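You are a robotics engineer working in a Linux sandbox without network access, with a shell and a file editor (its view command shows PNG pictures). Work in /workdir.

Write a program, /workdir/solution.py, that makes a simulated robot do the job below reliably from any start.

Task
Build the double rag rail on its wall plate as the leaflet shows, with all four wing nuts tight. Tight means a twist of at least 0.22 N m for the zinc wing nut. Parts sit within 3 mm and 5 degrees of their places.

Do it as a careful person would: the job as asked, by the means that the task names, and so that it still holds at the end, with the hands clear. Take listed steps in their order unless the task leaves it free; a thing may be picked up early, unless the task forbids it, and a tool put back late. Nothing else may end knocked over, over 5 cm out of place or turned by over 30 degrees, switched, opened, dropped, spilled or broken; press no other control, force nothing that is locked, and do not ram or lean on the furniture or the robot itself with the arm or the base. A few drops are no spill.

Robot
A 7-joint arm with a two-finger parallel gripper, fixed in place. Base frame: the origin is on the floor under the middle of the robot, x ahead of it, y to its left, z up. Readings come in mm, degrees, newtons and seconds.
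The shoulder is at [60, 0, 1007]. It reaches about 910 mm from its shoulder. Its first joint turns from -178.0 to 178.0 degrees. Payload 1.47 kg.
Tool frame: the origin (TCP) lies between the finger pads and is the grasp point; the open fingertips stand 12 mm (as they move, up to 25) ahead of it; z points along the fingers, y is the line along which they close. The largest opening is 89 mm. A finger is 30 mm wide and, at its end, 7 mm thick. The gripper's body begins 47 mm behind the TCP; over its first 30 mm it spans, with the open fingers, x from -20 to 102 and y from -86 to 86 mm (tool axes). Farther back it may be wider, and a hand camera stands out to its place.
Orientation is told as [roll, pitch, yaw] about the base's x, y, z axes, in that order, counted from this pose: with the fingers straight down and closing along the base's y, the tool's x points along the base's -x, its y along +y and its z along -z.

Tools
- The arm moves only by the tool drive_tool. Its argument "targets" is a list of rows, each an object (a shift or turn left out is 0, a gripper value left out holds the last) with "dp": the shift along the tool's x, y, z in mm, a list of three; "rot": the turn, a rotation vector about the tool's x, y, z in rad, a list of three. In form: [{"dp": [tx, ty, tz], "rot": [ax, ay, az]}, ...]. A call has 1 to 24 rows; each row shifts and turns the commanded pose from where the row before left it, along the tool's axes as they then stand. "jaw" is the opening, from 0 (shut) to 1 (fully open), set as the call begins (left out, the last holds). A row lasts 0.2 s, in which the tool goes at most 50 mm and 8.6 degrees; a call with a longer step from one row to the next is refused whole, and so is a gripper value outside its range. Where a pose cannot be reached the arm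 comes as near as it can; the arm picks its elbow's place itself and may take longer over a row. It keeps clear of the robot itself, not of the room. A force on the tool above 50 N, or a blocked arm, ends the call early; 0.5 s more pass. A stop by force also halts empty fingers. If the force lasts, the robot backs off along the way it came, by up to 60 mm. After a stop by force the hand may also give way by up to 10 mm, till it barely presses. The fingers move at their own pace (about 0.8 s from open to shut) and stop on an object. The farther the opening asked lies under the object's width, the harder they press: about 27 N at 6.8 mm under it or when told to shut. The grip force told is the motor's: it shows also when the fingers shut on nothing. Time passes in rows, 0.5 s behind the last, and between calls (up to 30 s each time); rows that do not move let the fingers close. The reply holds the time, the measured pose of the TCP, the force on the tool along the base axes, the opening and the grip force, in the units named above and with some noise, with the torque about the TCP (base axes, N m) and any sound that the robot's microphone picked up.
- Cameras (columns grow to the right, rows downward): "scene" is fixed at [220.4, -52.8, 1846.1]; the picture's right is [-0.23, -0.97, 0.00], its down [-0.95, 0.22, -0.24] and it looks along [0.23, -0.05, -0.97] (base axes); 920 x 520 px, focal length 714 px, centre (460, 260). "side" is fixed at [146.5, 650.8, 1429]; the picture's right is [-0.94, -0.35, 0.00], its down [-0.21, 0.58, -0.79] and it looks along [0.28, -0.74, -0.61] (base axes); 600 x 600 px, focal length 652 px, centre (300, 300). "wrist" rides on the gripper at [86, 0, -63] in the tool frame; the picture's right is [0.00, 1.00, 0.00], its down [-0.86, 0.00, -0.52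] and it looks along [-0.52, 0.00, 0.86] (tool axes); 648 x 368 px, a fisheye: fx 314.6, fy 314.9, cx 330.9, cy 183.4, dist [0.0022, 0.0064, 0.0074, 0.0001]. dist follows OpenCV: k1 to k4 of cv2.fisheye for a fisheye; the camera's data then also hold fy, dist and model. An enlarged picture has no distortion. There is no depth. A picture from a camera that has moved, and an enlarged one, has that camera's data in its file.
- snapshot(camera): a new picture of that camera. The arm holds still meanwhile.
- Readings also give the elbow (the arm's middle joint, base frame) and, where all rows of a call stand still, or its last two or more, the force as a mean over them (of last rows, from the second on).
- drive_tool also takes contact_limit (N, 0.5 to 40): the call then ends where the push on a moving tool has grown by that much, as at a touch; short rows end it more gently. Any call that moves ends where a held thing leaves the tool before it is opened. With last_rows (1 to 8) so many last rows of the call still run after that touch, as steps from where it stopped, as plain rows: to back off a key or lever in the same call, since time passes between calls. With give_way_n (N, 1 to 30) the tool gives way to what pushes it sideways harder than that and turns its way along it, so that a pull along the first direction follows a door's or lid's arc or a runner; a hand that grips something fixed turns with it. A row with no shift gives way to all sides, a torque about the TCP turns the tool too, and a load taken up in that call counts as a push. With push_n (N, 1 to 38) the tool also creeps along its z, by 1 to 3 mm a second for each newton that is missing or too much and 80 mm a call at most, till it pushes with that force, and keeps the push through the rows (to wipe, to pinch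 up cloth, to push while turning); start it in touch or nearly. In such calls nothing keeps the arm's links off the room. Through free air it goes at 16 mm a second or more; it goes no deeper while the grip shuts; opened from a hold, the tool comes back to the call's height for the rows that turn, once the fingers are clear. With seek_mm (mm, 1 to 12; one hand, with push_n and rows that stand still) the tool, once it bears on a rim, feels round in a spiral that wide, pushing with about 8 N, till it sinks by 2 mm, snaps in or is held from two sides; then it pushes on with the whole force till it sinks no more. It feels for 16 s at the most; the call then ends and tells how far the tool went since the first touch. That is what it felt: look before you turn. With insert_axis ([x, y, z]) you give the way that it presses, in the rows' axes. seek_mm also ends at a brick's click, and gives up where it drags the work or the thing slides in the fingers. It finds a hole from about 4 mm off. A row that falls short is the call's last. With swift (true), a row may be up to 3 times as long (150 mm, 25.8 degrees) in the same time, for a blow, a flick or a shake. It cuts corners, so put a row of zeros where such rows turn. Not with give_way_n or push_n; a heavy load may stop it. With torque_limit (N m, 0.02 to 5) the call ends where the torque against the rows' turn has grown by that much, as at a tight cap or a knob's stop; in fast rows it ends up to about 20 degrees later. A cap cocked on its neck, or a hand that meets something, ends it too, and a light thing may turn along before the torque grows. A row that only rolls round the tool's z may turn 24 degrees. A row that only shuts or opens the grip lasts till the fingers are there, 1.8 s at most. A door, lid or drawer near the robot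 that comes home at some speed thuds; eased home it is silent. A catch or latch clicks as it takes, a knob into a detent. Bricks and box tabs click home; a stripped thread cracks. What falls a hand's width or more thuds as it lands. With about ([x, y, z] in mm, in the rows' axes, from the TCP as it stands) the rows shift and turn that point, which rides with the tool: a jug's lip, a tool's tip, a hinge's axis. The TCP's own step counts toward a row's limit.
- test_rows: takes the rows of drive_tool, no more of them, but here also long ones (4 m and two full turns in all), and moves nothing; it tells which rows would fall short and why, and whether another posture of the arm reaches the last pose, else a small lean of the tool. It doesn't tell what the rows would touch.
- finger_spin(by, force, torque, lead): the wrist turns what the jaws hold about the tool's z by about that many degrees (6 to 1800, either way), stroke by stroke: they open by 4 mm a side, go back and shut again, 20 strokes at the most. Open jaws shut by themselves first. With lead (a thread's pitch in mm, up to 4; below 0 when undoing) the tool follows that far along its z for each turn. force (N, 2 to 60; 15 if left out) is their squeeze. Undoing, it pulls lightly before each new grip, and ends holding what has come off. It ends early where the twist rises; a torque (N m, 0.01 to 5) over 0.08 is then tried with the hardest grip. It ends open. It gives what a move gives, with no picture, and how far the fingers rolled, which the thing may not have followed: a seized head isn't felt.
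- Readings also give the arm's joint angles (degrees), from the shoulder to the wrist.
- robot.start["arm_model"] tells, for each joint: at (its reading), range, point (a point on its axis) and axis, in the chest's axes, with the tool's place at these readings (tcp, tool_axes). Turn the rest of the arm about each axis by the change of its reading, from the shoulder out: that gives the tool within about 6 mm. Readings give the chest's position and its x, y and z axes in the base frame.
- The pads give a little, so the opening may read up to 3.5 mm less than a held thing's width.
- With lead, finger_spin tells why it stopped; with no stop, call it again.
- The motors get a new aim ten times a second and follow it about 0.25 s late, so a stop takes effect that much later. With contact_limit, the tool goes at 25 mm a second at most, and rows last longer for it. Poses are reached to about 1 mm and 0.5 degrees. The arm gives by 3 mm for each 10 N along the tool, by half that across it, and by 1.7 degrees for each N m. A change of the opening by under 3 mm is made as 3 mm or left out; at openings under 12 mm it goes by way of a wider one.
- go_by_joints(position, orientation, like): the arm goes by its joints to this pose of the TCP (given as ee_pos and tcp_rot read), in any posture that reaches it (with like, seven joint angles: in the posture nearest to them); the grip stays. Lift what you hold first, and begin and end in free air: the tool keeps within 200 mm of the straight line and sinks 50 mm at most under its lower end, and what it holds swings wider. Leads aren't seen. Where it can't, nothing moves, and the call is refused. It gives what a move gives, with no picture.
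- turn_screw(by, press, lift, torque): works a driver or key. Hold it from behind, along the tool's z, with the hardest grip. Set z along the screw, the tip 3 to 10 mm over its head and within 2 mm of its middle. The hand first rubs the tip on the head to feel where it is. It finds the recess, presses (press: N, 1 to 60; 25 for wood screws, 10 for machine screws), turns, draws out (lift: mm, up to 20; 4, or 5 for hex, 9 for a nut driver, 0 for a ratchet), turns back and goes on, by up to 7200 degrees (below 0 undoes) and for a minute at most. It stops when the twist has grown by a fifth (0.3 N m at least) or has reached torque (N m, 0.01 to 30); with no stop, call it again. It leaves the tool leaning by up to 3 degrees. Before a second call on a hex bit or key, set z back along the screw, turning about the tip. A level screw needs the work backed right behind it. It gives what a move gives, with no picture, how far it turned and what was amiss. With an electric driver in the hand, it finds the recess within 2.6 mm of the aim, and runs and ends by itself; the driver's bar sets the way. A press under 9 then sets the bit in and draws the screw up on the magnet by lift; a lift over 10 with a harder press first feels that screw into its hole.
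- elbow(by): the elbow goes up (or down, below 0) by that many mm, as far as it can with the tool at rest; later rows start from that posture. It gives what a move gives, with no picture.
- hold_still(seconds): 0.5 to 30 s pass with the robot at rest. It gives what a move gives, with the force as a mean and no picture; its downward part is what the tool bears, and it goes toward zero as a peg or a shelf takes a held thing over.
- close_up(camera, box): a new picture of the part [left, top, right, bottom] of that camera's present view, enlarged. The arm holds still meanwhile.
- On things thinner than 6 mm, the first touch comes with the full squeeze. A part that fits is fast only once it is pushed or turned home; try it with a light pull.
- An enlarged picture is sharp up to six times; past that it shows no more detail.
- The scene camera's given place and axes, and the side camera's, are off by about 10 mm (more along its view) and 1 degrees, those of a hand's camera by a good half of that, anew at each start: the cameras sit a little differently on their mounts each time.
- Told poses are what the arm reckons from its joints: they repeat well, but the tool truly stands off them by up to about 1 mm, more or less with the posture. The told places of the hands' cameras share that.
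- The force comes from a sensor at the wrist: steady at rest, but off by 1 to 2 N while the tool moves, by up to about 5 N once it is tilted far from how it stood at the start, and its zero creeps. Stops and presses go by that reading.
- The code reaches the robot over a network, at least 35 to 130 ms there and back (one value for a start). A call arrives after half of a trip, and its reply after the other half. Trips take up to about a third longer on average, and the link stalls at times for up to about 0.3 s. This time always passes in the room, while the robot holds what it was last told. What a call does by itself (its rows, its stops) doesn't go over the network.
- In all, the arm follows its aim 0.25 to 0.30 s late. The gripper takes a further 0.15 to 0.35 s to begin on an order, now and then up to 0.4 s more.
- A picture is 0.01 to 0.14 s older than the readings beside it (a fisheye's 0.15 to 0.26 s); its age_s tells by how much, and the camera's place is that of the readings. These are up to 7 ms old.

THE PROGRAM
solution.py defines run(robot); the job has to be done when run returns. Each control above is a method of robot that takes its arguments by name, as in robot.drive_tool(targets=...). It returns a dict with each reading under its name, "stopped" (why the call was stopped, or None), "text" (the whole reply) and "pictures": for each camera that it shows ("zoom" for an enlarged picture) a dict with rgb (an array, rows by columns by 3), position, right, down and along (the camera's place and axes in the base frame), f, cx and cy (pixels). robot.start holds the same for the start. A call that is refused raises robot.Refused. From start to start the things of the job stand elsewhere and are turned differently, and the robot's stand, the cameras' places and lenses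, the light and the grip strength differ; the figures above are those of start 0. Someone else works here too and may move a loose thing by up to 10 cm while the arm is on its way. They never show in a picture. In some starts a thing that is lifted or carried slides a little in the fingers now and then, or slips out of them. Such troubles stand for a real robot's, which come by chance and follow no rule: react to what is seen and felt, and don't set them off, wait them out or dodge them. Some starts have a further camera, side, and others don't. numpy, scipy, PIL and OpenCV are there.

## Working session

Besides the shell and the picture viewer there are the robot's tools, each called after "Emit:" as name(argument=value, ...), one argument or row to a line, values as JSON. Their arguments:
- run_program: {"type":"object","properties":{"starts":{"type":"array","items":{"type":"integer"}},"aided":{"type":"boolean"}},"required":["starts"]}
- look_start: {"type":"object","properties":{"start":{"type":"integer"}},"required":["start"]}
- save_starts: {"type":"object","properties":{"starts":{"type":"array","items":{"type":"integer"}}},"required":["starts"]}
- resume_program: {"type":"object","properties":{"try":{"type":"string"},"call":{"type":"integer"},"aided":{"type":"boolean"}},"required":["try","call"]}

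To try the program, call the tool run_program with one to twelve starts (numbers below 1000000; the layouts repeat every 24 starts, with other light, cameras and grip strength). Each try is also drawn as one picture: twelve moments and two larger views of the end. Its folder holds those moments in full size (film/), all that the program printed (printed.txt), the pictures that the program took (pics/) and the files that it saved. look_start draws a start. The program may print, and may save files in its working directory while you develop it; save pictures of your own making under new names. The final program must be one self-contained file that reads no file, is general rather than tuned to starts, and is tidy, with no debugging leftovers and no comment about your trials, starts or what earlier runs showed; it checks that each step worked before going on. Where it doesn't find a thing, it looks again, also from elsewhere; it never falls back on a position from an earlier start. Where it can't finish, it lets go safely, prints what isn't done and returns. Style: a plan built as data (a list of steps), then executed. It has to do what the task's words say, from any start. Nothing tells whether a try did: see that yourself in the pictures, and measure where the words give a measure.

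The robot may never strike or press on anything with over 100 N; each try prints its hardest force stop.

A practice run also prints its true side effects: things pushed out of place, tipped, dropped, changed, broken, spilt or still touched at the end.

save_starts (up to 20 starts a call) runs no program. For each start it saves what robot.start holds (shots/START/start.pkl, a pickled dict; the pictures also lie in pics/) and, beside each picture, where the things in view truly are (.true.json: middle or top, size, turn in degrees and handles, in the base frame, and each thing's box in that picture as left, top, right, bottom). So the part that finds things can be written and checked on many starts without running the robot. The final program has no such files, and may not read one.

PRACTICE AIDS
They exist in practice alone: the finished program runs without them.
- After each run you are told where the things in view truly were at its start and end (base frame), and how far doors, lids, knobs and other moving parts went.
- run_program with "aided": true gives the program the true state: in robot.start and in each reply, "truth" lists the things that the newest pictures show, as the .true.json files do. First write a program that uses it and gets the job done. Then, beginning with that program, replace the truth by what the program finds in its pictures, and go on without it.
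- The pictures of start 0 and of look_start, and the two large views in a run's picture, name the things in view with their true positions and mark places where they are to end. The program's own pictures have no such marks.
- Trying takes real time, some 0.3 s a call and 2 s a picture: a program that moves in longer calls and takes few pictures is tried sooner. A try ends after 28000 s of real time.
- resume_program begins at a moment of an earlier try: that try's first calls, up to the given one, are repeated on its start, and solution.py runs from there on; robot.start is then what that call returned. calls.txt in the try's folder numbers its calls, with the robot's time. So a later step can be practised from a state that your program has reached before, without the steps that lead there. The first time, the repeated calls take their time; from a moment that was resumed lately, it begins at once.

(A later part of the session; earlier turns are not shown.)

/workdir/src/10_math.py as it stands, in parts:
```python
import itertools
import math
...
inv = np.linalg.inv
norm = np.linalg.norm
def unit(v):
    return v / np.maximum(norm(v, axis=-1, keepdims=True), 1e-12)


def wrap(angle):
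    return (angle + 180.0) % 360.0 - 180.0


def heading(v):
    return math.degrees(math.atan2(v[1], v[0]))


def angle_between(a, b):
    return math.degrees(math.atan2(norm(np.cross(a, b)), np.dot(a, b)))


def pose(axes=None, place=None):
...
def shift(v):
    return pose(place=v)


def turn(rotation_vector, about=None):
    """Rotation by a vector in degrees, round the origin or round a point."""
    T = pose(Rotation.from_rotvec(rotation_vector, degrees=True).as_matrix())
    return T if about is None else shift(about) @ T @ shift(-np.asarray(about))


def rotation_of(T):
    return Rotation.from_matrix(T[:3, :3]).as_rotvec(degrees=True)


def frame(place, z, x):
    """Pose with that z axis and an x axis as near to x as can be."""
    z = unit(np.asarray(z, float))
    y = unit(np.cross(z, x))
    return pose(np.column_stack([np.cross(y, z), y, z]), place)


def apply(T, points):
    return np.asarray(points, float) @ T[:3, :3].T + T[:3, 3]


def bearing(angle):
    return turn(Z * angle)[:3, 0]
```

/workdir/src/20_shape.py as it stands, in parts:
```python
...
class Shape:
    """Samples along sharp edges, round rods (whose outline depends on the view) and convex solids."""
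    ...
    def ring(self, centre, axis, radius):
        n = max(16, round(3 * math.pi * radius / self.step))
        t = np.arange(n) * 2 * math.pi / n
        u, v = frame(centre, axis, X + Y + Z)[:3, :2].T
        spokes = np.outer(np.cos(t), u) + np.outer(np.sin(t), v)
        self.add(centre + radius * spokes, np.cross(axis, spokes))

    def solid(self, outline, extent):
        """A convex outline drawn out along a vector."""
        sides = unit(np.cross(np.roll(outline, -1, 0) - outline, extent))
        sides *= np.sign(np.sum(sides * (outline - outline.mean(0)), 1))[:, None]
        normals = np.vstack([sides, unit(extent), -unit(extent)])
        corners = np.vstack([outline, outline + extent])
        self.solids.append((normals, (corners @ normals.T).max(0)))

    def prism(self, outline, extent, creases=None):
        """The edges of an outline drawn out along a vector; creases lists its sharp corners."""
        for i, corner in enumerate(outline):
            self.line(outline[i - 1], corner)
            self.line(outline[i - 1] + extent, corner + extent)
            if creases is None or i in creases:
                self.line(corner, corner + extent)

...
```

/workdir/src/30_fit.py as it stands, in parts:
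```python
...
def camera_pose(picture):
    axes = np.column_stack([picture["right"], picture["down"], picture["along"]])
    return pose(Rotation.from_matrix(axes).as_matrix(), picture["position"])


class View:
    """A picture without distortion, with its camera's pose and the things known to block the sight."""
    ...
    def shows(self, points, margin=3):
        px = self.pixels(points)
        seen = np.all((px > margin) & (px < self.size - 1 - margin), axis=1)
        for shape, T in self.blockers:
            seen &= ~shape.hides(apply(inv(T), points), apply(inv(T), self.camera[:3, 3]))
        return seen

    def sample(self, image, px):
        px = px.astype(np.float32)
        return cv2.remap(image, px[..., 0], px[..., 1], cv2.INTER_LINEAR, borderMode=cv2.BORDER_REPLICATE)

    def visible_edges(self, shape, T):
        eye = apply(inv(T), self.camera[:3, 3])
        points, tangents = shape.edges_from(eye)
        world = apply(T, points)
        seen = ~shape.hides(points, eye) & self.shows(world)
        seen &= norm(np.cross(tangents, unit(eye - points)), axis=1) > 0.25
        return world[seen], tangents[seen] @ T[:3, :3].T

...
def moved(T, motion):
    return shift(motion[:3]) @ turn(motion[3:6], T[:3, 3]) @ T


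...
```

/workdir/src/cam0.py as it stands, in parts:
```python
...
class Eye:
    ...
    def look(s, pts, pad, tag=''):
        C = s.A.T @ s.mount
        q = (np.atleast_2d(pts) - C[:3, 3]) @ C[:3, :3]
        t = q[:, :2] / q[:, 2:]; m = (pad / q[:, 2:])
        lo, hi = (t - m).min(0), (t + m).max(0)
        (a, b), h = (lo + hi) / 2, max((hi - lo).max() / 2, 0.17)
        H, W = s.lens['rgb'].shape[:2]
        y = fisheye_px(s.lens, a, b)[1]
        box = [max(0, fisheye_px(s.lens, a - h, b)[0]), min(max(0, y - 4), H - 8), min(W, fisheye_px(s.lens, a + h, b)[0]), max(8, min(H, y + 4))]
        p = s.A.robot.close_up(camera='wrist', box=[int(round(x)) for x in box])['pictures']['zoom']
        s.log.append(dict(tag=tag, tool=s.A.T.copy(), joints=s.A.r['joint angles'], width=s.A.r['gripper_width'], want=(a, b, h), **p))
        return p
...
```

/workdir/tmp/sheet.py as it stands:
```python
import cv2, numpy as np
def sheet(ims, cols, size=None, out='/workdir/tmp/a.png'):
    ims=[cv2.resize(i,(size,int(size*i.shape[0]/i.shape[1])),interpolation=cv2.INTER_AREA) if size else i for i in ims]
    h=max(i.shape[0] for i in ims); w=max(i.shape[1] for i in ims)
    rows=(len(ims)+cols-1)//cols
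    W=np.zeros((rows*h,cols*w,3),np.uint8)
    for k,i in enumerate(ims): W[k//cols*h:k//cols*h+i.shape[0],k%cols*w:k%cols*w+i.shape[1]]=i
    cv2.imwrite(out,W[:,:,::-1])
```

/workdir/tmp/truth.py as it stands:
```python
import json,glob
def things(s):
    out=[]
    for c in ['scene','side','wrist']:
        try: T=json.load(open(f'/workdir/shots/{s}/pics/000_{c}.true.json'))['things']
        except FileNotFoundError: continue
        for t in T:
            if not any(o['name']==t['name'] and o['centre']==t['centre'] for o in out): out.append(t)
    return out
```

View /workdir/tmp/a.png

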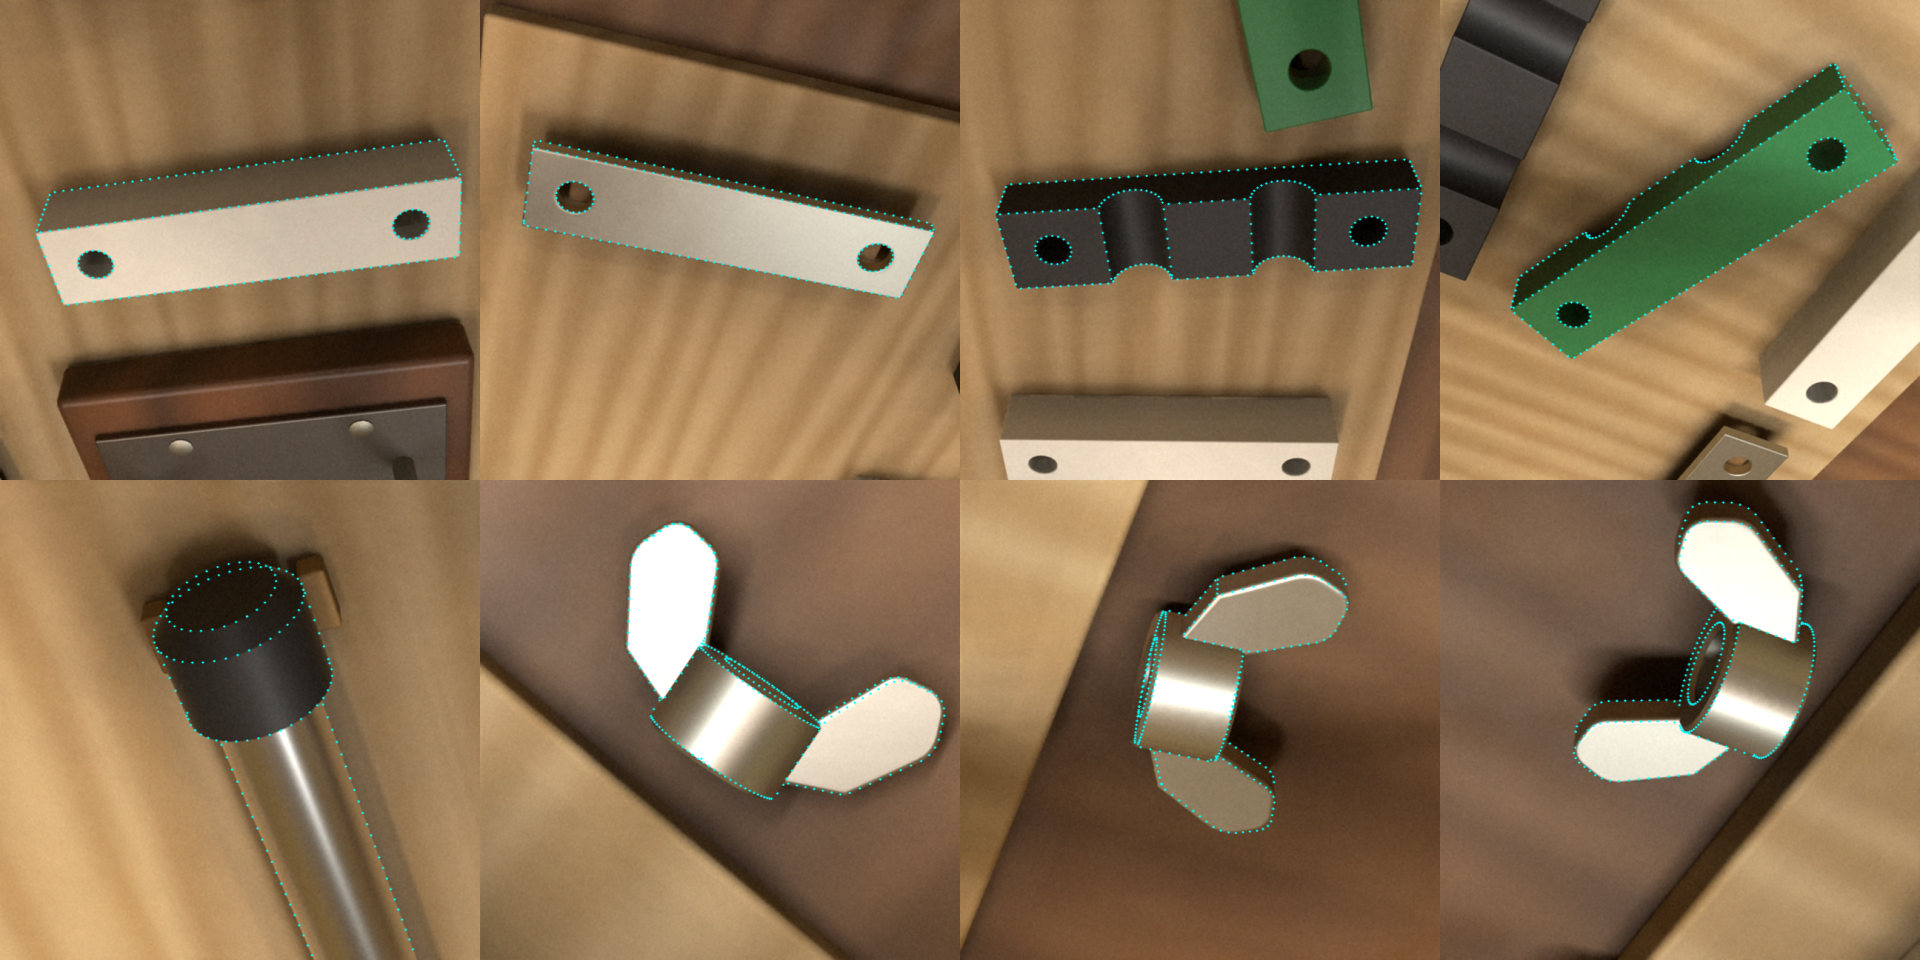

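```bash
cd /workdir/src && cat > 25_parts.py <<'E'
# ---------------------------------------------------------------------------
# The kit. A part's frame has its origin in the middle, x along it and z up as it is built in.
# ---------------------------------------------------------------------------

TABLE_Z = 740.0
BOARD_SIZE = np.array([750.0, 290.0, 9.0])
BOARD_Z = TABLE_Z + BOARD_SIZE[2]
BOARD_RESTS = ([((x, y, 2.5), (11, 5, 5)) for x in (-137, 137) for y in (-121, -99, -63, -41)]
               + [((x, y, 4.5), (24, 8, 9)) for x in (-335, 335) for y in (-115, -29)])
PLATE_SIZE = np.array([310.0, 135.0, 18.0])
STUD_X, STUD_Y, STUD_TOP = 110.0, 43.0, 85.0
FOOT_TOP = 20.0
GROOVE_Y = 20.0
THREAD_PITCH = 1.25
WING_TIP = np.array([19.0, 0.0, 4.5])


def plate_shape():
    """The wall plate; its origin lies in the middle of its underside."""
    shape = Shape(3.0)
    shape.box(PLATE_SIZE * [-0.5, -0.5, 0], PLATE_SIZE * [0.5, 0.5, 1], edges=False)
    for x in (-STUD_X, STUD_X):
        foot = [np.array([x + 27.5 * a, 57.5 * b, FOOT_TOP]) for a, b in ((-1, -1), (1, -1), (1, 1), (-1, 1))]
        for i, corner in enumerate(foot):
            shape.line(foot[i - 1], corner)
        for side in (-1, 1):
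            for rivet in (-21, 21):
                shape.ring(np.array([x + rivet, 30 * side, FOOT_TOP + 0.2]), Z, 3.5)
            stud = np.array([x, STUD_Y * side, 0])
            shape.rod(stud + Z * FOOT_TOP, stud + Z * (STUD_TOP - 1), 3.85)
            shape.ring(stud + Z * STUD_TOP, Z, 3.0)
    return shape


def block_shape(width, height, grooves=0):
    """A block with two holes; grooves is 1 for grooves on top, -1 for grooves beneath."""
    shape = Shape(2.5)
    w, h = width / 2, height / 2
    if grooves:
        t = np.radians(np.linspace(3.4, 176.6, 9))
        outline = [[-56, -w, h], [-56, -w, -h], [56, -w, -h], [56, -w, h]]
        outline += [[x + 8.5 * math.cos(a), -w, 8 - 8.5 * math.sin(a)] for x in (GROOVE_Y, -GROOVE_Y) for a in t]
        shape.prism(np.array(outline) * [1, 1, grooves], Y * width, (0, 1, 2, 3, 4, 12, 13, 21))
        for x0, x1, top in ((-56, 56, -0.5), (-56, -28.5, h), (-11.5, 11.5, h), (28.5, 56, h)):
            shape.box((x0, -w, -h * grooves), (x1, w, top * grooves), edges=False)
    else:
        shape.box((-56, -w, -h), (56, w, h))
    for x, z in itertools.product((-STUD_Y, STUD_Y), (-h, h)):
        shape.ring(np.array([x, 0, z]), Z, 4.9)
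    return shape


def bar_shape():
    shape = Shape(3.0)
    shape.rod(X * -128.5, X * 128.5, 8.0)
    for end in (-X, X):
        shape.rod(end * 128.5, end * 143, 11.0)
        for at, radius in ((128.5, 11), (143, 11), (146, 8)):
            shape.ring(end * at, X, radius)
    return shape


def nut_shape():
    shape = Shape(1.3)
    shape.rod(Z * -9.7, Z * -0.3, 7.9)
    for z in (-9.7, -0.3):
        shape.ring(Z * z, Z, 7.8)
        shape.ring(Z * z, Z, 4.6)
    wing = np.array([[x, -1.8, z] for x, z in ((7.5, -7.4), (13.8, -4.8), (18.8, 3.2), (18.9, 5.2), (17.5, 8.4),
                                               (16.2, 9.3), (12.2, 8.8), (10.9, 7.7), (7.3, 0.3))])
    for side in (-1, 1):
        shape.prism(wing * [side, 1, 1], Y * 3.6, creases=(1,))
        shape.solid(wing * [side, 1, 1], Y * 3.6)
    return shape


@dataclass(frozen=True, eq=False)
class Kind:
    name: str
    shape: Shape
    size: tuple
    colour: str
    level: float            # height of its middle over the plate's underside, once built in
    grip_depth: float       # how far the fingertips reach down its sides
    two_sided: bool = False  # may be built in either face up


PLATE = plate_shape()
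SPACER = Kind("spacer block", block_shape(26, 20), (112, 26, 20), "pale", 30.0, 13.0, True)
SADDLE = Kind("lower saddle", block_shape(26, 15, 1), (112, 26, 15), "black", 47.5, 11.5)
BAR = Kind("rail bar", bar_shape(), (292, 22, 22), "capped", 55.0, 18.0, True)
CLAMP = Kind("upper clamp", block_shape(26, 15, -1), (112, 26, 15), "green", 62.5, 9.0)
STRAP = Kind("steel strap", block_shape(25.5, 4), (112, 26, 4), "pale", 72.0, 7.5, True)
NUT = Kind("wing nut", nut_shape(), (38, 16, 20), "small", 84.0, 17.5)


E
cat > 40_arm.py <<'E'
# ---------------------------------------------------------------------------
# The hand and the arm
# ---------------------------------------------------------------------------

FULL_OPENING = 88.8
FINGERS_DOWN = turn(X * 180)


def tip_reach(opening):
    """How far the fingertips stand ahead of the TCP; the fingers swing on links of 55 mm."""
    return math.sqrt(55.0 ** 2 - (opening / 2 - 8.9) ** 2) - 30.0


def hand_boxes(opening):
    """The hand as boxes in the tool's frame: (low corner, high corner, room to keep round it)."""
    gap, tip = opening / 2, tip_reach(opening)
    fingers = [((-15, gap, tip - 22), (15, gap + 7, tip), 0.5),
               ((-15, gap, tip - 40), (15, gap + 13, tip - 22), 2.0),
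               ((-13, gap + 4, -47), (13, gap + 33, tip - 44), 3.0)]
    fingers += [((a[0], -b[1], a[2]), (b[0], -a[1], b[2]), room) for a, b, room in fingers]
    half = max(52.0, gap + 42)
    return fingers + [((-20, -half, -77), (20, half, -47), 4.0),
                      ((66, -22, -85), (102, 22, -47), 6.0),
                      ((-38, -55, -150), (70, 55, -77), 5.0),
                      ((-50, -50, -290), (50, 50, -150), 15.0)]


def box_points(low, high, step):
    """Points on the faces of a box."""
    axes = [np.linspace(a, b, 1 + math.ceil(abs(b - a) / step)) for a, b in zip(low, high)]
    grid = np.stack(np.meshgrid(*axes), -1).reshape(-1, 3)
    return grid[np.any(np.isclose(grid, low) | np.isclose(grid, high), axis=1)]


@functools.lru_cache(maxsize=None)
def hand_points(opening):
    """Points on the hand, each with the room to keep round it."""
    clouds = [(box_points(low, high, 5 + 2 * room), room) for low, high, room in hand_boxes(opening)]
    return np.vstack([c for c, _ in clouds]), np.concatenate([np.full(len(c), room) for c, room in clouds])


def hand_shape(opening):
    """What of the hand can stand in its own camera's way."""
    shape = Shape(1.0)
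    for low, high, _ in hand_boxes(opening)[:7]:
        shape.box(np.subtract(low, [1, 0, 1]), np.add(high, [1, 0, 1]), edges=False)
    return shape


def upright_tool(place, camera_heading):
    return shift(place) @ turn(Z * camera_heading) @ FINGERS_DOWN


def straight(start, goal, step, degrees=8.0):
    """Poses along a straight line, the start left out."""
    way, spin = goal[:3, 3] - start[:3, 3], rotation_of(goal @ inv(start))
    n = max(1, math.ceil(norm(way) / step), math.ceil(norm(spin) / degrees))
    return [moved(start, np.concatenate([way, spin]) * (i + 1) / n) for i in range(n)]


class Arm:
    """Moves the tool through poses in the base frame and keeps the last readings."""

    def __init__(self, robot):
        self.robot = robot
        self.shoulder = np.add(robot.start["chest position"], robot.start["arm_model"]["point"][0])
        self.note(robot.start)
        self.aim = self.pose
        self.resting = True

    def note(self, reply):
        self.reply = reply
        axes = Rotation.from_euler("xyz", reply["tcp_rot"], degrees=True).as_matrix() @ np.diag([-1.0, 1.0, -1.0])
        self.pose = pose(axes, reply["ee_pos"])
        self.opening = reply["gripper_width"]
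        return reply

    def rows(self, poses):
        steps = (inv(a) @ b for a, b in zip([self.aim] + poses, poses))
        return [{"dp": s[:3, 3].tolist(), "rot": np.radians(rotation_of(s)).tolist()} for s in steps]

    def drive(self, poses, **options):
        """Runs through the poses; tells whether it got to the last without being stopped."""
        self.resting = False
        for first in range(0, len(poses), 24):
            chunk = poses[first:first + 24]
            reply = self.note(self.robot.drive_tool(targets=self.rows(chunk), **options))
            self.aim = self.pose if reply["stopped"] else chunk[-1]
            if reply["stopped"]:
                return False
        return True

    def line(self, goal, step=30.0, **options):
        return self.drive(straight(self.aim, goal, step), **options)

    def rest(self):
        if not self.resting:
            self.note(self.robot.hold_still(seconds=0.5))
            self.resting = True

    def trim(self, goal, within=0.65):
        """In free air: takes out what the tool stands off the goal."""
        for _ in range(4):
            self.rest()
            off = inv(goal) @ self.pose
            if np.abs(off[:3, 3]).max() <= within and np.abs(rotation_of(off)).max() <= 0.45:
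                break
            self.aim = straight(goal, self.pose, 1e9, 1e9)[0] if norm(off[:3, 3]) > 1.5 else moved(
                goal, 0.6 * np.concatenate([self.pose[:3, 3] - goal[:3, 3], rotation_of(self.pose @ inv(goal))]))
            self.line(goal)

    def jaws(self, opening):
        self.drive([self.aim], jaw=float(np.clip(opening / FULL_OPENING, 0, 1)))

    def reaches(self, poses):
        """Whether the arm can follow these poses from where it stands."""
        if len(poses) > 24:
            poses = [poses[i] for i in np.linspace(0, len(poses) - 1, 24).round().astype(int)]
        return "fall short" not in self.robot.test_rows(targets=self.rows(poses))["text"]

    def polar(self, T):
        """A pose as reach, bearing, height, lean (two parts) and the camera's heading from straight out."""
        out = T[:3, 3] - self.shoulder
        local = turn(Z * -heading(out)) @ T
        lean = unit(np.cross(-Z, local[:3, 2])) * angle_between(-Z, local[:3, 2])
        return np.array([norm(out[:2]), heading(out), T[2, 3], *lean[:2], heading((turn(-lean) @ local)[:3, 0])])

    def from_polar(self, polar):
        reach, angle, height, lean_x, lean_y, spin = polar
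        place = self.shoulder * [1, 1, 0] + bearing(angle) * reach + Z * height
        return shift(place) @ turn(Z * angle) @ turn([lean_x, lean_y, 0]) @ turn(Z * spin) @ FINGERS_DOWN

    def swing(self, start, goal):
        """Poses round the shoulder from start to goal, which keep the wrist's roll within its range."""
        a, b = self.polar(start), self.polar(goal)
        for n in itertools.count(1):
            poses = [self.from_polar(a + (b - a) * i / n) for i in range(n + 1)]
            if all(len(straight(p, q, 40.0)) == 1 for p, q in zip(poses, poses[1:])):
                return poses[1:]

    def strain(self, T):
        """0 for a pose that suits the arm, 1 or more for one that it will hardly reach."""
        wrist = apply(T, [0, 0, -247]) - self.shoulder
        along = np.dot(wrist, T[:3, 2])
        span = math.hypot(along, math.sqrt(max(wrist @ wrist - along ** 2, 0)) - 76)
        return max(0.0, (span - 600) / 45, (190 - span) / 50, (abs(self.polar(T)[5]) - 110) / 55)


E
sed -i 's/^import itertools/import functools\nimport itertools/' 10_math.py
cat > 50_map.py <<'E'
# ---------------------------------------------------------------------------
# Finding things on a map of the table, seen from above
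# ---------------------------------------------------------------------------

class Chart:
    """A grid of square cells laid level in the base frame, with its middle at the origin of a pose."""

    def __init__(self, T, size, cell):
        self.T, self.cell = T, cell
        self.shape = (round(size[1] / cell), round(size[0] / cell))
        self.middle = (np.array(self.shape[::-1]) - 1) / 2
        self.points = self.place(np.stack(np.indices(self.shape)[::-1], -1))

    def place(self, px):
        flat = (np.asarray(px) - self.middle) * self.cell
        return apply(self.T, np.concatenate([flat, np.zeros_like(flat[..., :1])], -1))

    def pixels(self, points):
        return apply(inv(self.T), points)[..., :2] / self.cell + self.middle

    def paint(self, image, points, value, grow=0.0):
        """Fills the outline of the points, grown by so many mm."""
        hull = cv2.convexHull(self.pixels(points).round().astype(np.int32))
        cv2.fillConvexPoly(image, hull, value)
        if grow:
            cv2.polylines(image, [hull], True, value, max(1, round(2 * grow / self.cell)))

    def matches(self, layers, rate, angles, apart, count):
        """The best places for a pattern, as (score, pose).

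        rate(mean) gives the pattern's score everywhere; mean(layer, x, y, length, width) is that
        layer's mean over a rectangle in the pattern's own frame.
        """
        side = int(math.hypot(*self.shape))
        best, best_angle = np.full(self.shape, -1e9, np.float32), np.zeros(self.shape)
        for angle in angles:
            warp = cv2.getRotationMatrix2D(tuple(self.middle), angle, 1.0)
            warp[:, 2] += side / 2 - self.middle
            turned = [cv2.warpAffine(layer, warp, (side, side)) for layer in layers]

            def mean(layer, x, y, length, width):
                box = cv2.blur(turned[layer], tuple(round(n / self.cell) // 2 * 2 + 1 for n in (length, width)))
                return np.roll(box, (-round(y / self.cell), -round(x / self.cell)), (0, 1))

            score = cv2.warpAffine(rate(mean), warp, self.shape[::-1], flags=cv2.WARP_INVERSE_MAP | cv2.INTER_LINEAR)
            best_angle[score > best] = angle
            best = np.maximum(best, score)
        found = []
        for _ in range(count):
            row, column = np.unravel_index(best.argmax(), self.shape)
            T = shift(self.place([column, row])) @ turn(Z * (heading(self.T[:3, 0]) + best_angle[row, column]))
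            found.append((float(best[row, column]), T))
            self.paint(best, apply(T, corners(apart)), -1e9)
        return found


def corners(size):
    return np.array(list(itertools.product((-0.5, 0.5), repeat=3))) * size


def outline_contrast(mean, size, band):
    """How much more of layer 0 lies just inside a rectangle's sides than just outside."""
    total = 0
    for side in (-1, 1):
        for x, y, length, width in ((side * size[0] / 2, 0, band, size[1]), (0, side * size[1] / 2, size[0], band)):
            dx, dy = np.sign(x) * band / 2, np.sign(y) * band / 2
            step = mean(0, x - dx, y - dy, length, width) - mean(0, x + dx, y + dy, length, width)
            total = total + np.clip(step, -0.15, 0.15) * math.sqrt(max(length, width))
    return total


def find_boards(view, around):
    """Likely poses of the light wooden board, within reach round a point, the likeliest first."""
    chart = Chart(shift([around[0] + 350, around[1], BOARD_Z]), (1400, 2000), 5.0)
    rgb = view.sample(cv2.blur(view.rgb, (3, 3)), view.pixels(chart.points)) + 1
    seen = view.shows(chart.points.reshape(-1, 3)).reshape(chart.shape)
    woody = np.clip((rgb[..., 1] - rgb[..., 2]) / rgb[..., 0] / 0.18, 0, 1) * (rgb[..., 2] > 0.3 * rgb[..., 0])
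    layer = (np.minimum(rgb[..., 1] / np.percentile(rgb[..., 1][seen], 80), 1.3) * woody * seen).astype(np.float32)

    def rate(mean):
        return outline_contrast(mean, BOARD_SIZE, 20) + outline_contrast(mean, BOARD_SIZE, 50)

    return chart.matches([layer], rate, np.arange(0, 180, 3.0), (400, 200, 0), 3)


E
cd /workdir; cat > tmp/lib.py <<'E'
import sys, pickle, glob, time, os
sys.path.insert(0,'/workdir/tmp')
from sheet import sheet
from truth import things
for f in sorted(glob.glob('/workdir/src/[1-8][0-9]_*.py')): exec(compile(open(f).read(),f,'exec'))
np.set_printoptions(precision=2,suppress=True,linewidth=200)
def draw(view, items, gain=1.3):
    im=np.clip(view.rgb*gain,0,255).astype(np.uint8).copy()
    for shape,T in items:
        p,_=view.visible_edges(shape,T)
        for u in view.pixels(p): cv2.circle(im,(int(u[0]*16),int(u[1]*16)),16,(0,255,255),-1,cv2.LINE_AA,4)
    return im
def label(im,t):
    cv2.putText(im,t,(5,28),cv2.FONT_HERSHEY_SIMPLEX,0.9,(255,255,0),2); return im
def true_board(s):
    S=[np.array(t['centre']) for t in things(s%24) if t['name']=='steel strap']; u=unit(S[0]-S[1]); m=(S[0]+S[1])/2
    v=np.cross(Z,u); v*=np.sign(v@m); return frame(m+72*v-Z*11,Z,np.cross(v,Z))
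E
cat > tmp/t_board.py <<'E'
exec(open('/workdir/tmp/lib.py').read())
for s in range(24):
    d=pickle.load(open(f'/workdir/shots/{s}/start.pkl','rb')); B=true_board(s); t=time.time(); o=[]
    for c in ('scene','side'):
        p=d['pictures'][c]; F=find_boards(View(p,camera_pose(p)),[60,0])
        o.append(f"{F[0][0]:5.1f} {F[1][0]:5.1f} {apply(inv(B),F[0][1][:3,3])[:2].round()} {wrap(2*heading((inv(B)@F[0][1])[:3,0]))/2:5.1f}")
    print(s,' | '.join(o),round(time.time()-t,1))
E
python3 tmp/t_board.py
```

```text
0  25.4  21.9 [ 8. -2.]   0.0 |  25.8  21.6 [ -52. -132.]   0.0 1.0
1  24.1  19.1 [-12.  18.]  -3.0 |  23.7  23.0 [208. 332.] -69.0 0.9
2  26.4  22.4 [8. 2.]   0.0 |  21.9  21.6 [-2.  2.]   0.0 0.9
3  26.0  21.9 [-17.  14.]   0.2 |  25.1  23.1 [ 3. -0.]   0.2 0.9
4  24.7  23.9 [567. -30.]  -6.0 |  26.6  24.4 [ -9. -27.]   0.0 0.9
5  26.1  23.3 [17. -7.]  -0.4 |  25.0  23.1 [ -48. -169.]   5.6 0.9
6  23.7  23.4 [ -7. -23.]   0.0 |  25.6  23.6 [354. -44.]  81.0 1.0
7  25.2  20.3 [34. 34.]  -1.5 |  24.0  21.9 [-15.  -2.]   1.5 1.0
8  26.6  23.8 [-12.  28.]   0.0 |  24.7  23.3 [-18.   2.]   0.0 0.9
9  26.6  23.2 [-17. -12.]  -0.1 |  25.8  22.9 [-6.  5.]  -0.1 0.9
10  24.0  23.2 [ -5. -12.]   0.3 |  25.1  21.6 [-9.  5.]   0.3 1.0
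11  26.5  22.2 [16. -3.]  -2.5 |  26.6  20.8 [-1. 14.]   0.5 1.0
12  23.9  22.5 [29.  7.]   0.2 |  24.1  20.5 [15.  0.]   0.2 1.0
13  26.6  24.5 [-28. -18.]   0.0 |  25.3  24.8 [-2. -8.]   0.0 1.0
14  23.9  22.4 [-538.   28.]  -4.4 |  23.9  23.7 [-190.    9.]   7.6 1.0
15  25.5  22.5 [-4.  9.]   0.0 |  25.1  24.1 [13. -1.]   0.0 1.0
16  21.7  21.2 [  33. -494.]  27.7 |  23.2  22.6 [374. 199.]  63.7 0.9
17  21.7  20.7 [-10.  -5.]   0.8 |  25.7  21.9 [  71. -114.]   3.8 1.0
18  26.4  19.9 [-10.  -3.]   1.5 |  26.6  22.5 [-0.  2.]  -1.5 1.0
19  24.9  21.0 [ -0. -30.]  -0.1 |  23.9  22.0 [ 7. 12.]  -0.1 1.0
20  23.4  19.9 [9. 1.]   1.9 |  26.6  21.5 [-6. 10.]  -1.1 1.0
21  24.6  23.7 [14. 23.]   0.1 |  25.0  22.3 [353. 172.]  60.1 1.0
22  19.9  18.8 [-142. -422.] -63.0 |  26.2  19.4 [-8. -2.]   0.0 1.0
23  26.1  24.3 [10. -6.]   0.1 |  21.1  20.1 [ 244. -231.]  57.1 1.0
```

```bash
cd /workdir; cat > tmp/t_b2.py <<'E'
exec(open('/workdir/tmp/lib.py').read())
ims=[]
for s in range(24):
    d=pickle.load(open(f'/workdir/shots/{s}/start.pkl','rb')); B=true_board(s)
    p=d['pictures']['scene']; v=View(p,camera_pose(p)); ch=Chart(B,(1500,900),5.0)
    rgb=v.sample(v.rgb,v.pixels(ch.points)); ims.append(label(np.clip(rgb,0,255).astype(np.uint8)[::-1].copy(),str(s)))
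    def med(x0,x1,y0,y1):
        c=Chart(B@shift([(x0+x1)/2,(y0+y1)/2,0]),(x1-x0,y1-y0),5.0); m=np.median(v.sample(v.rgb,v.pixels(c.points)).reshape(-1,3),0); return f'{m.round()} {m[1]/m[0]:.2f} {m[2]/m[0]:.2f}'
    if s%2==0: print(s,'board',med(-350,350,-130,0),'table',med(-800,-450,-170,50))
sheet(ims,6)
E
python3 tmp/t_b2.py
```

```text
0 board [156. 127.  90.] 0.81 0.57 table [118. 105.  89.] 0.89 0.75
2 board [195. 166. 123.] 0.85 0.63 table [239. 230. 217.] 0.96 0.91
4 board [191. 158. 117.] 0.83 0.61 table [123. 104.  85.] 0.84 0.69
6 board [204. 181. 143.] 0.89 0.70 table [142. 133. 114.] 0.94 0.80
8 board [134. 117.  82.] 0.87 0.61 table [105.  99.  81.] 0.94 0.77
10 board [132. 110.  78.] 0.83 0.59 table [120. 112.  99.] 0.93 0.82
12 board [182. 158. 118.] 0.87 0.65 table [94. 80. 64.] 0.85 0.68
14 board [188. 170. 131.] 0.91 0.70 table [99. 88. 72.] 0.89 0.73
16 board [217. 169. 122.] 0.78 0.56 table [130.  92.  67.] 0.71 0.52
18 board [148. 131.  99.] 0.89 0.67 table [92. 85. 71.] 0.93 0.78
20 board [169. 147. 107.] 0.87 0.63 table [101.  87.  69.] 0.86 0.68
22 board [139. 116.  83.] 0.84 0.60 table [104.  94.  75.] 0.90 0.73
```

View /workdir/tmp/a.png

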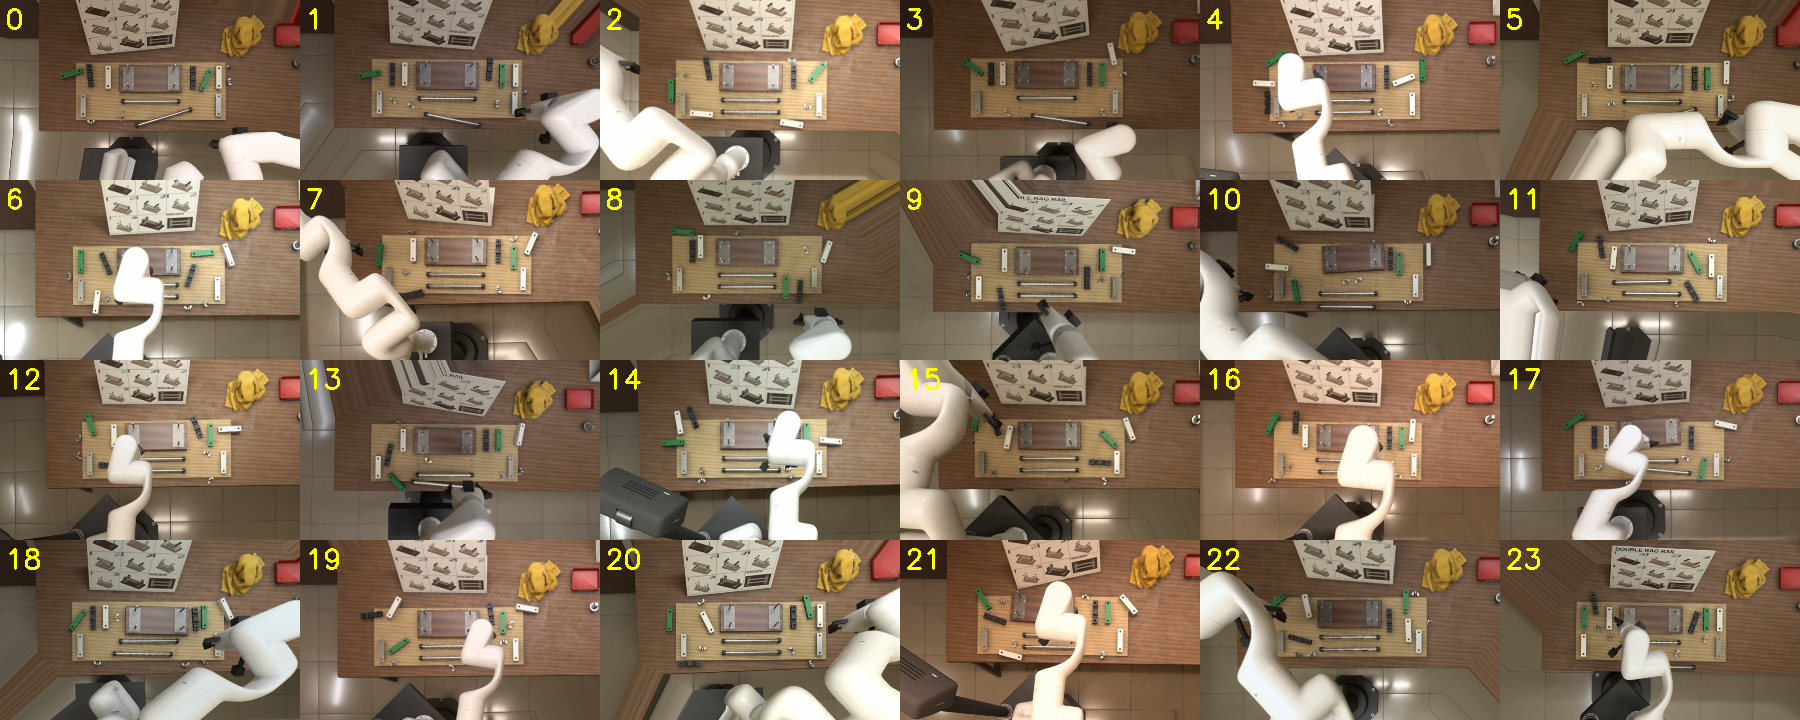

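```bash
cd /workdir; python3 - <<'E'
s=open('src/50_map.py').read()
i=s.index('def outline_contrast')
s=s[:i]+'''def contrast(mean, layer, length, width, band):
    """How much more of a layer lies in a rectangle than in a band round it."""
    inner, outer = length * width, (length + 2 * band) * (width + 2 * band)
    inside = mean(layer, 0, 0, length, width)
    return inside - (mean(layer, 0, 0, length + 2 * band, width + 2 * band) * outer - inside * inner) / (outer - inner)


def find_boards(view, around):
    """Likely poses of the light wooden board in front of a point, the likeliest first."""
    chart = Chart(shift([around[0] + 350, around[1], BOARD_Z]), (1400, 2000), 5.0)
    red, green, blue = cv2.split(view.sample(cv2.blur(view.rgb, (3, 3)), view.pixels(chart.points)) + 1)
    seen = view.shows(chart.points.reshape(-1, 3)).reshape(chart.shape)
    yellow = (green - blue) * (blue > 0.4 * red) * (green > 0.7 * red) * seen
    plain, full = np.percentile(yellow[seen], (55, 96))
    layer = np.clip((yellow - plain) / (full - plain), 0, 1).astype(np.float32)

    def rate(mean):
        return contrast(mean, 0, *BOARD_SIZE[:2], 50) + contrast(mean, 0, *BOARD_SIZE[:2], 15)

    return chart.matches([layer], rate, np.arange(0, 180, 3.0), (400, 200, 0), 3)


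'''
open('src/50_map.py','w').write(s)
E
sed -i 's/{F\[0\]\[0\]:5.1f} {F\[1\]\[0\]:5.1f}/{F[0][0]:5.2f} {F[1][0]:5.2f}/' tmp/t_board.py; python3 tmp/t_board.py
```

```text
0  0.89  0.57 [ 2. -8.]   0.0 |  0.73  0.60 [-38.  12.]   0.0 0.6
1  0.86  0.55 [-18.   8.]   0.0 |  0.71  0.60 [8. 2.]   0.0 0.6
2  0.84  0.51 [8. 2.]   0.0 |  0.61  0.52 [-2.  2.]   0.0 0.5
3  0.95  0.59 [-17.   9.]   0.2 |  0.85  0.56 [ 3. -5.]   0.2 0.6
4  0.50  0.49 [122. 634.]  -3.0 |  0.98  0.82 [ 37. 698.]   0.0 0.6
5  0.92  0.56 [10. -7.]  -0.4 |  0.81  0.51 [3. 0.]  -0.4 0.6
6  0.66  0.57 [ -7. -23.]   0.0 |  0.51  0.49 [290.  33.]  84.0 0.6
7  0.83  0.49 [34. 29.]  -1.5 |  0.55  0.51 [-10. -12.]   1.5 0.6
8  0.91  0.50 [-18.  28.]   0.0 |  0.81  0.45 [-12.   2.]   0.0 0.6
9  0.83  0.46 [-20. -16.]  -0.1 |  0.84  0.80 [214. 635.] -45.1 0.6
10  1.01  0.55 [ -5. -12.]   0.3 |  0.87  0.50 [-5.  2.]   0.3 0.6
11  0.78  0.50 [  9. -10.]   0.5 |  0.73  0.61 [-5. 11.]   0.5 0.6
12  0.62  0.62 [307. 189.]  81.2 |  0.72  0.60 [11. -3.]   0.2 0.5
13  0.87  0.52 [-32. -12.]   0.0 |  0.64  0.52 [ -2. -12.]   0.0 0.5
14  0.55  0.53 [-118.  -53.] -25.4 |  0.64  0.53 [-17.  -4.]   1.6 0.5
15  0.95  0.56 [-4.  9.]   0.0 |  0.77  0.45 [ 3. -5.]   0.0 0.5
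16  0.65  0.49 [-16.  -0.]   0.7 |  1.04  0.74 [ 992. -284.]   6.7 0.5
17  0.75  0.56 [-5. -5.]   0.8 |  0.79  0.63 [-6.  5.]   0.8 0.5
18  0.70  0.58 [-10.  -3.]   1.5 |  0.75  0.50 [-6.  7.]   1.5 0.5
19  0.68  0.54 [ -7. -30.]  -0.1 |  1.00  0.83 [ 890. -356.]   2.9 0.5
20  0.81  0.54 [ 4. -4.]   1.9 |  0.72  0.50 [-11.   5.]  -1.1 0.4
21  0.84  0.52 [17. 19.]   0.1 |  0.93  0.76 [ 902. -354.]   3.1 0.4
22  0.71  0.45 [ 8. 12.]   0.0 |  0.68  0.45 [-12.   2.]   0.0 0.4
23  0.73  0.51 [ 6. -9.]   0.1 |  0.75  0.56 [17. -5.]   0.1 0.4
```

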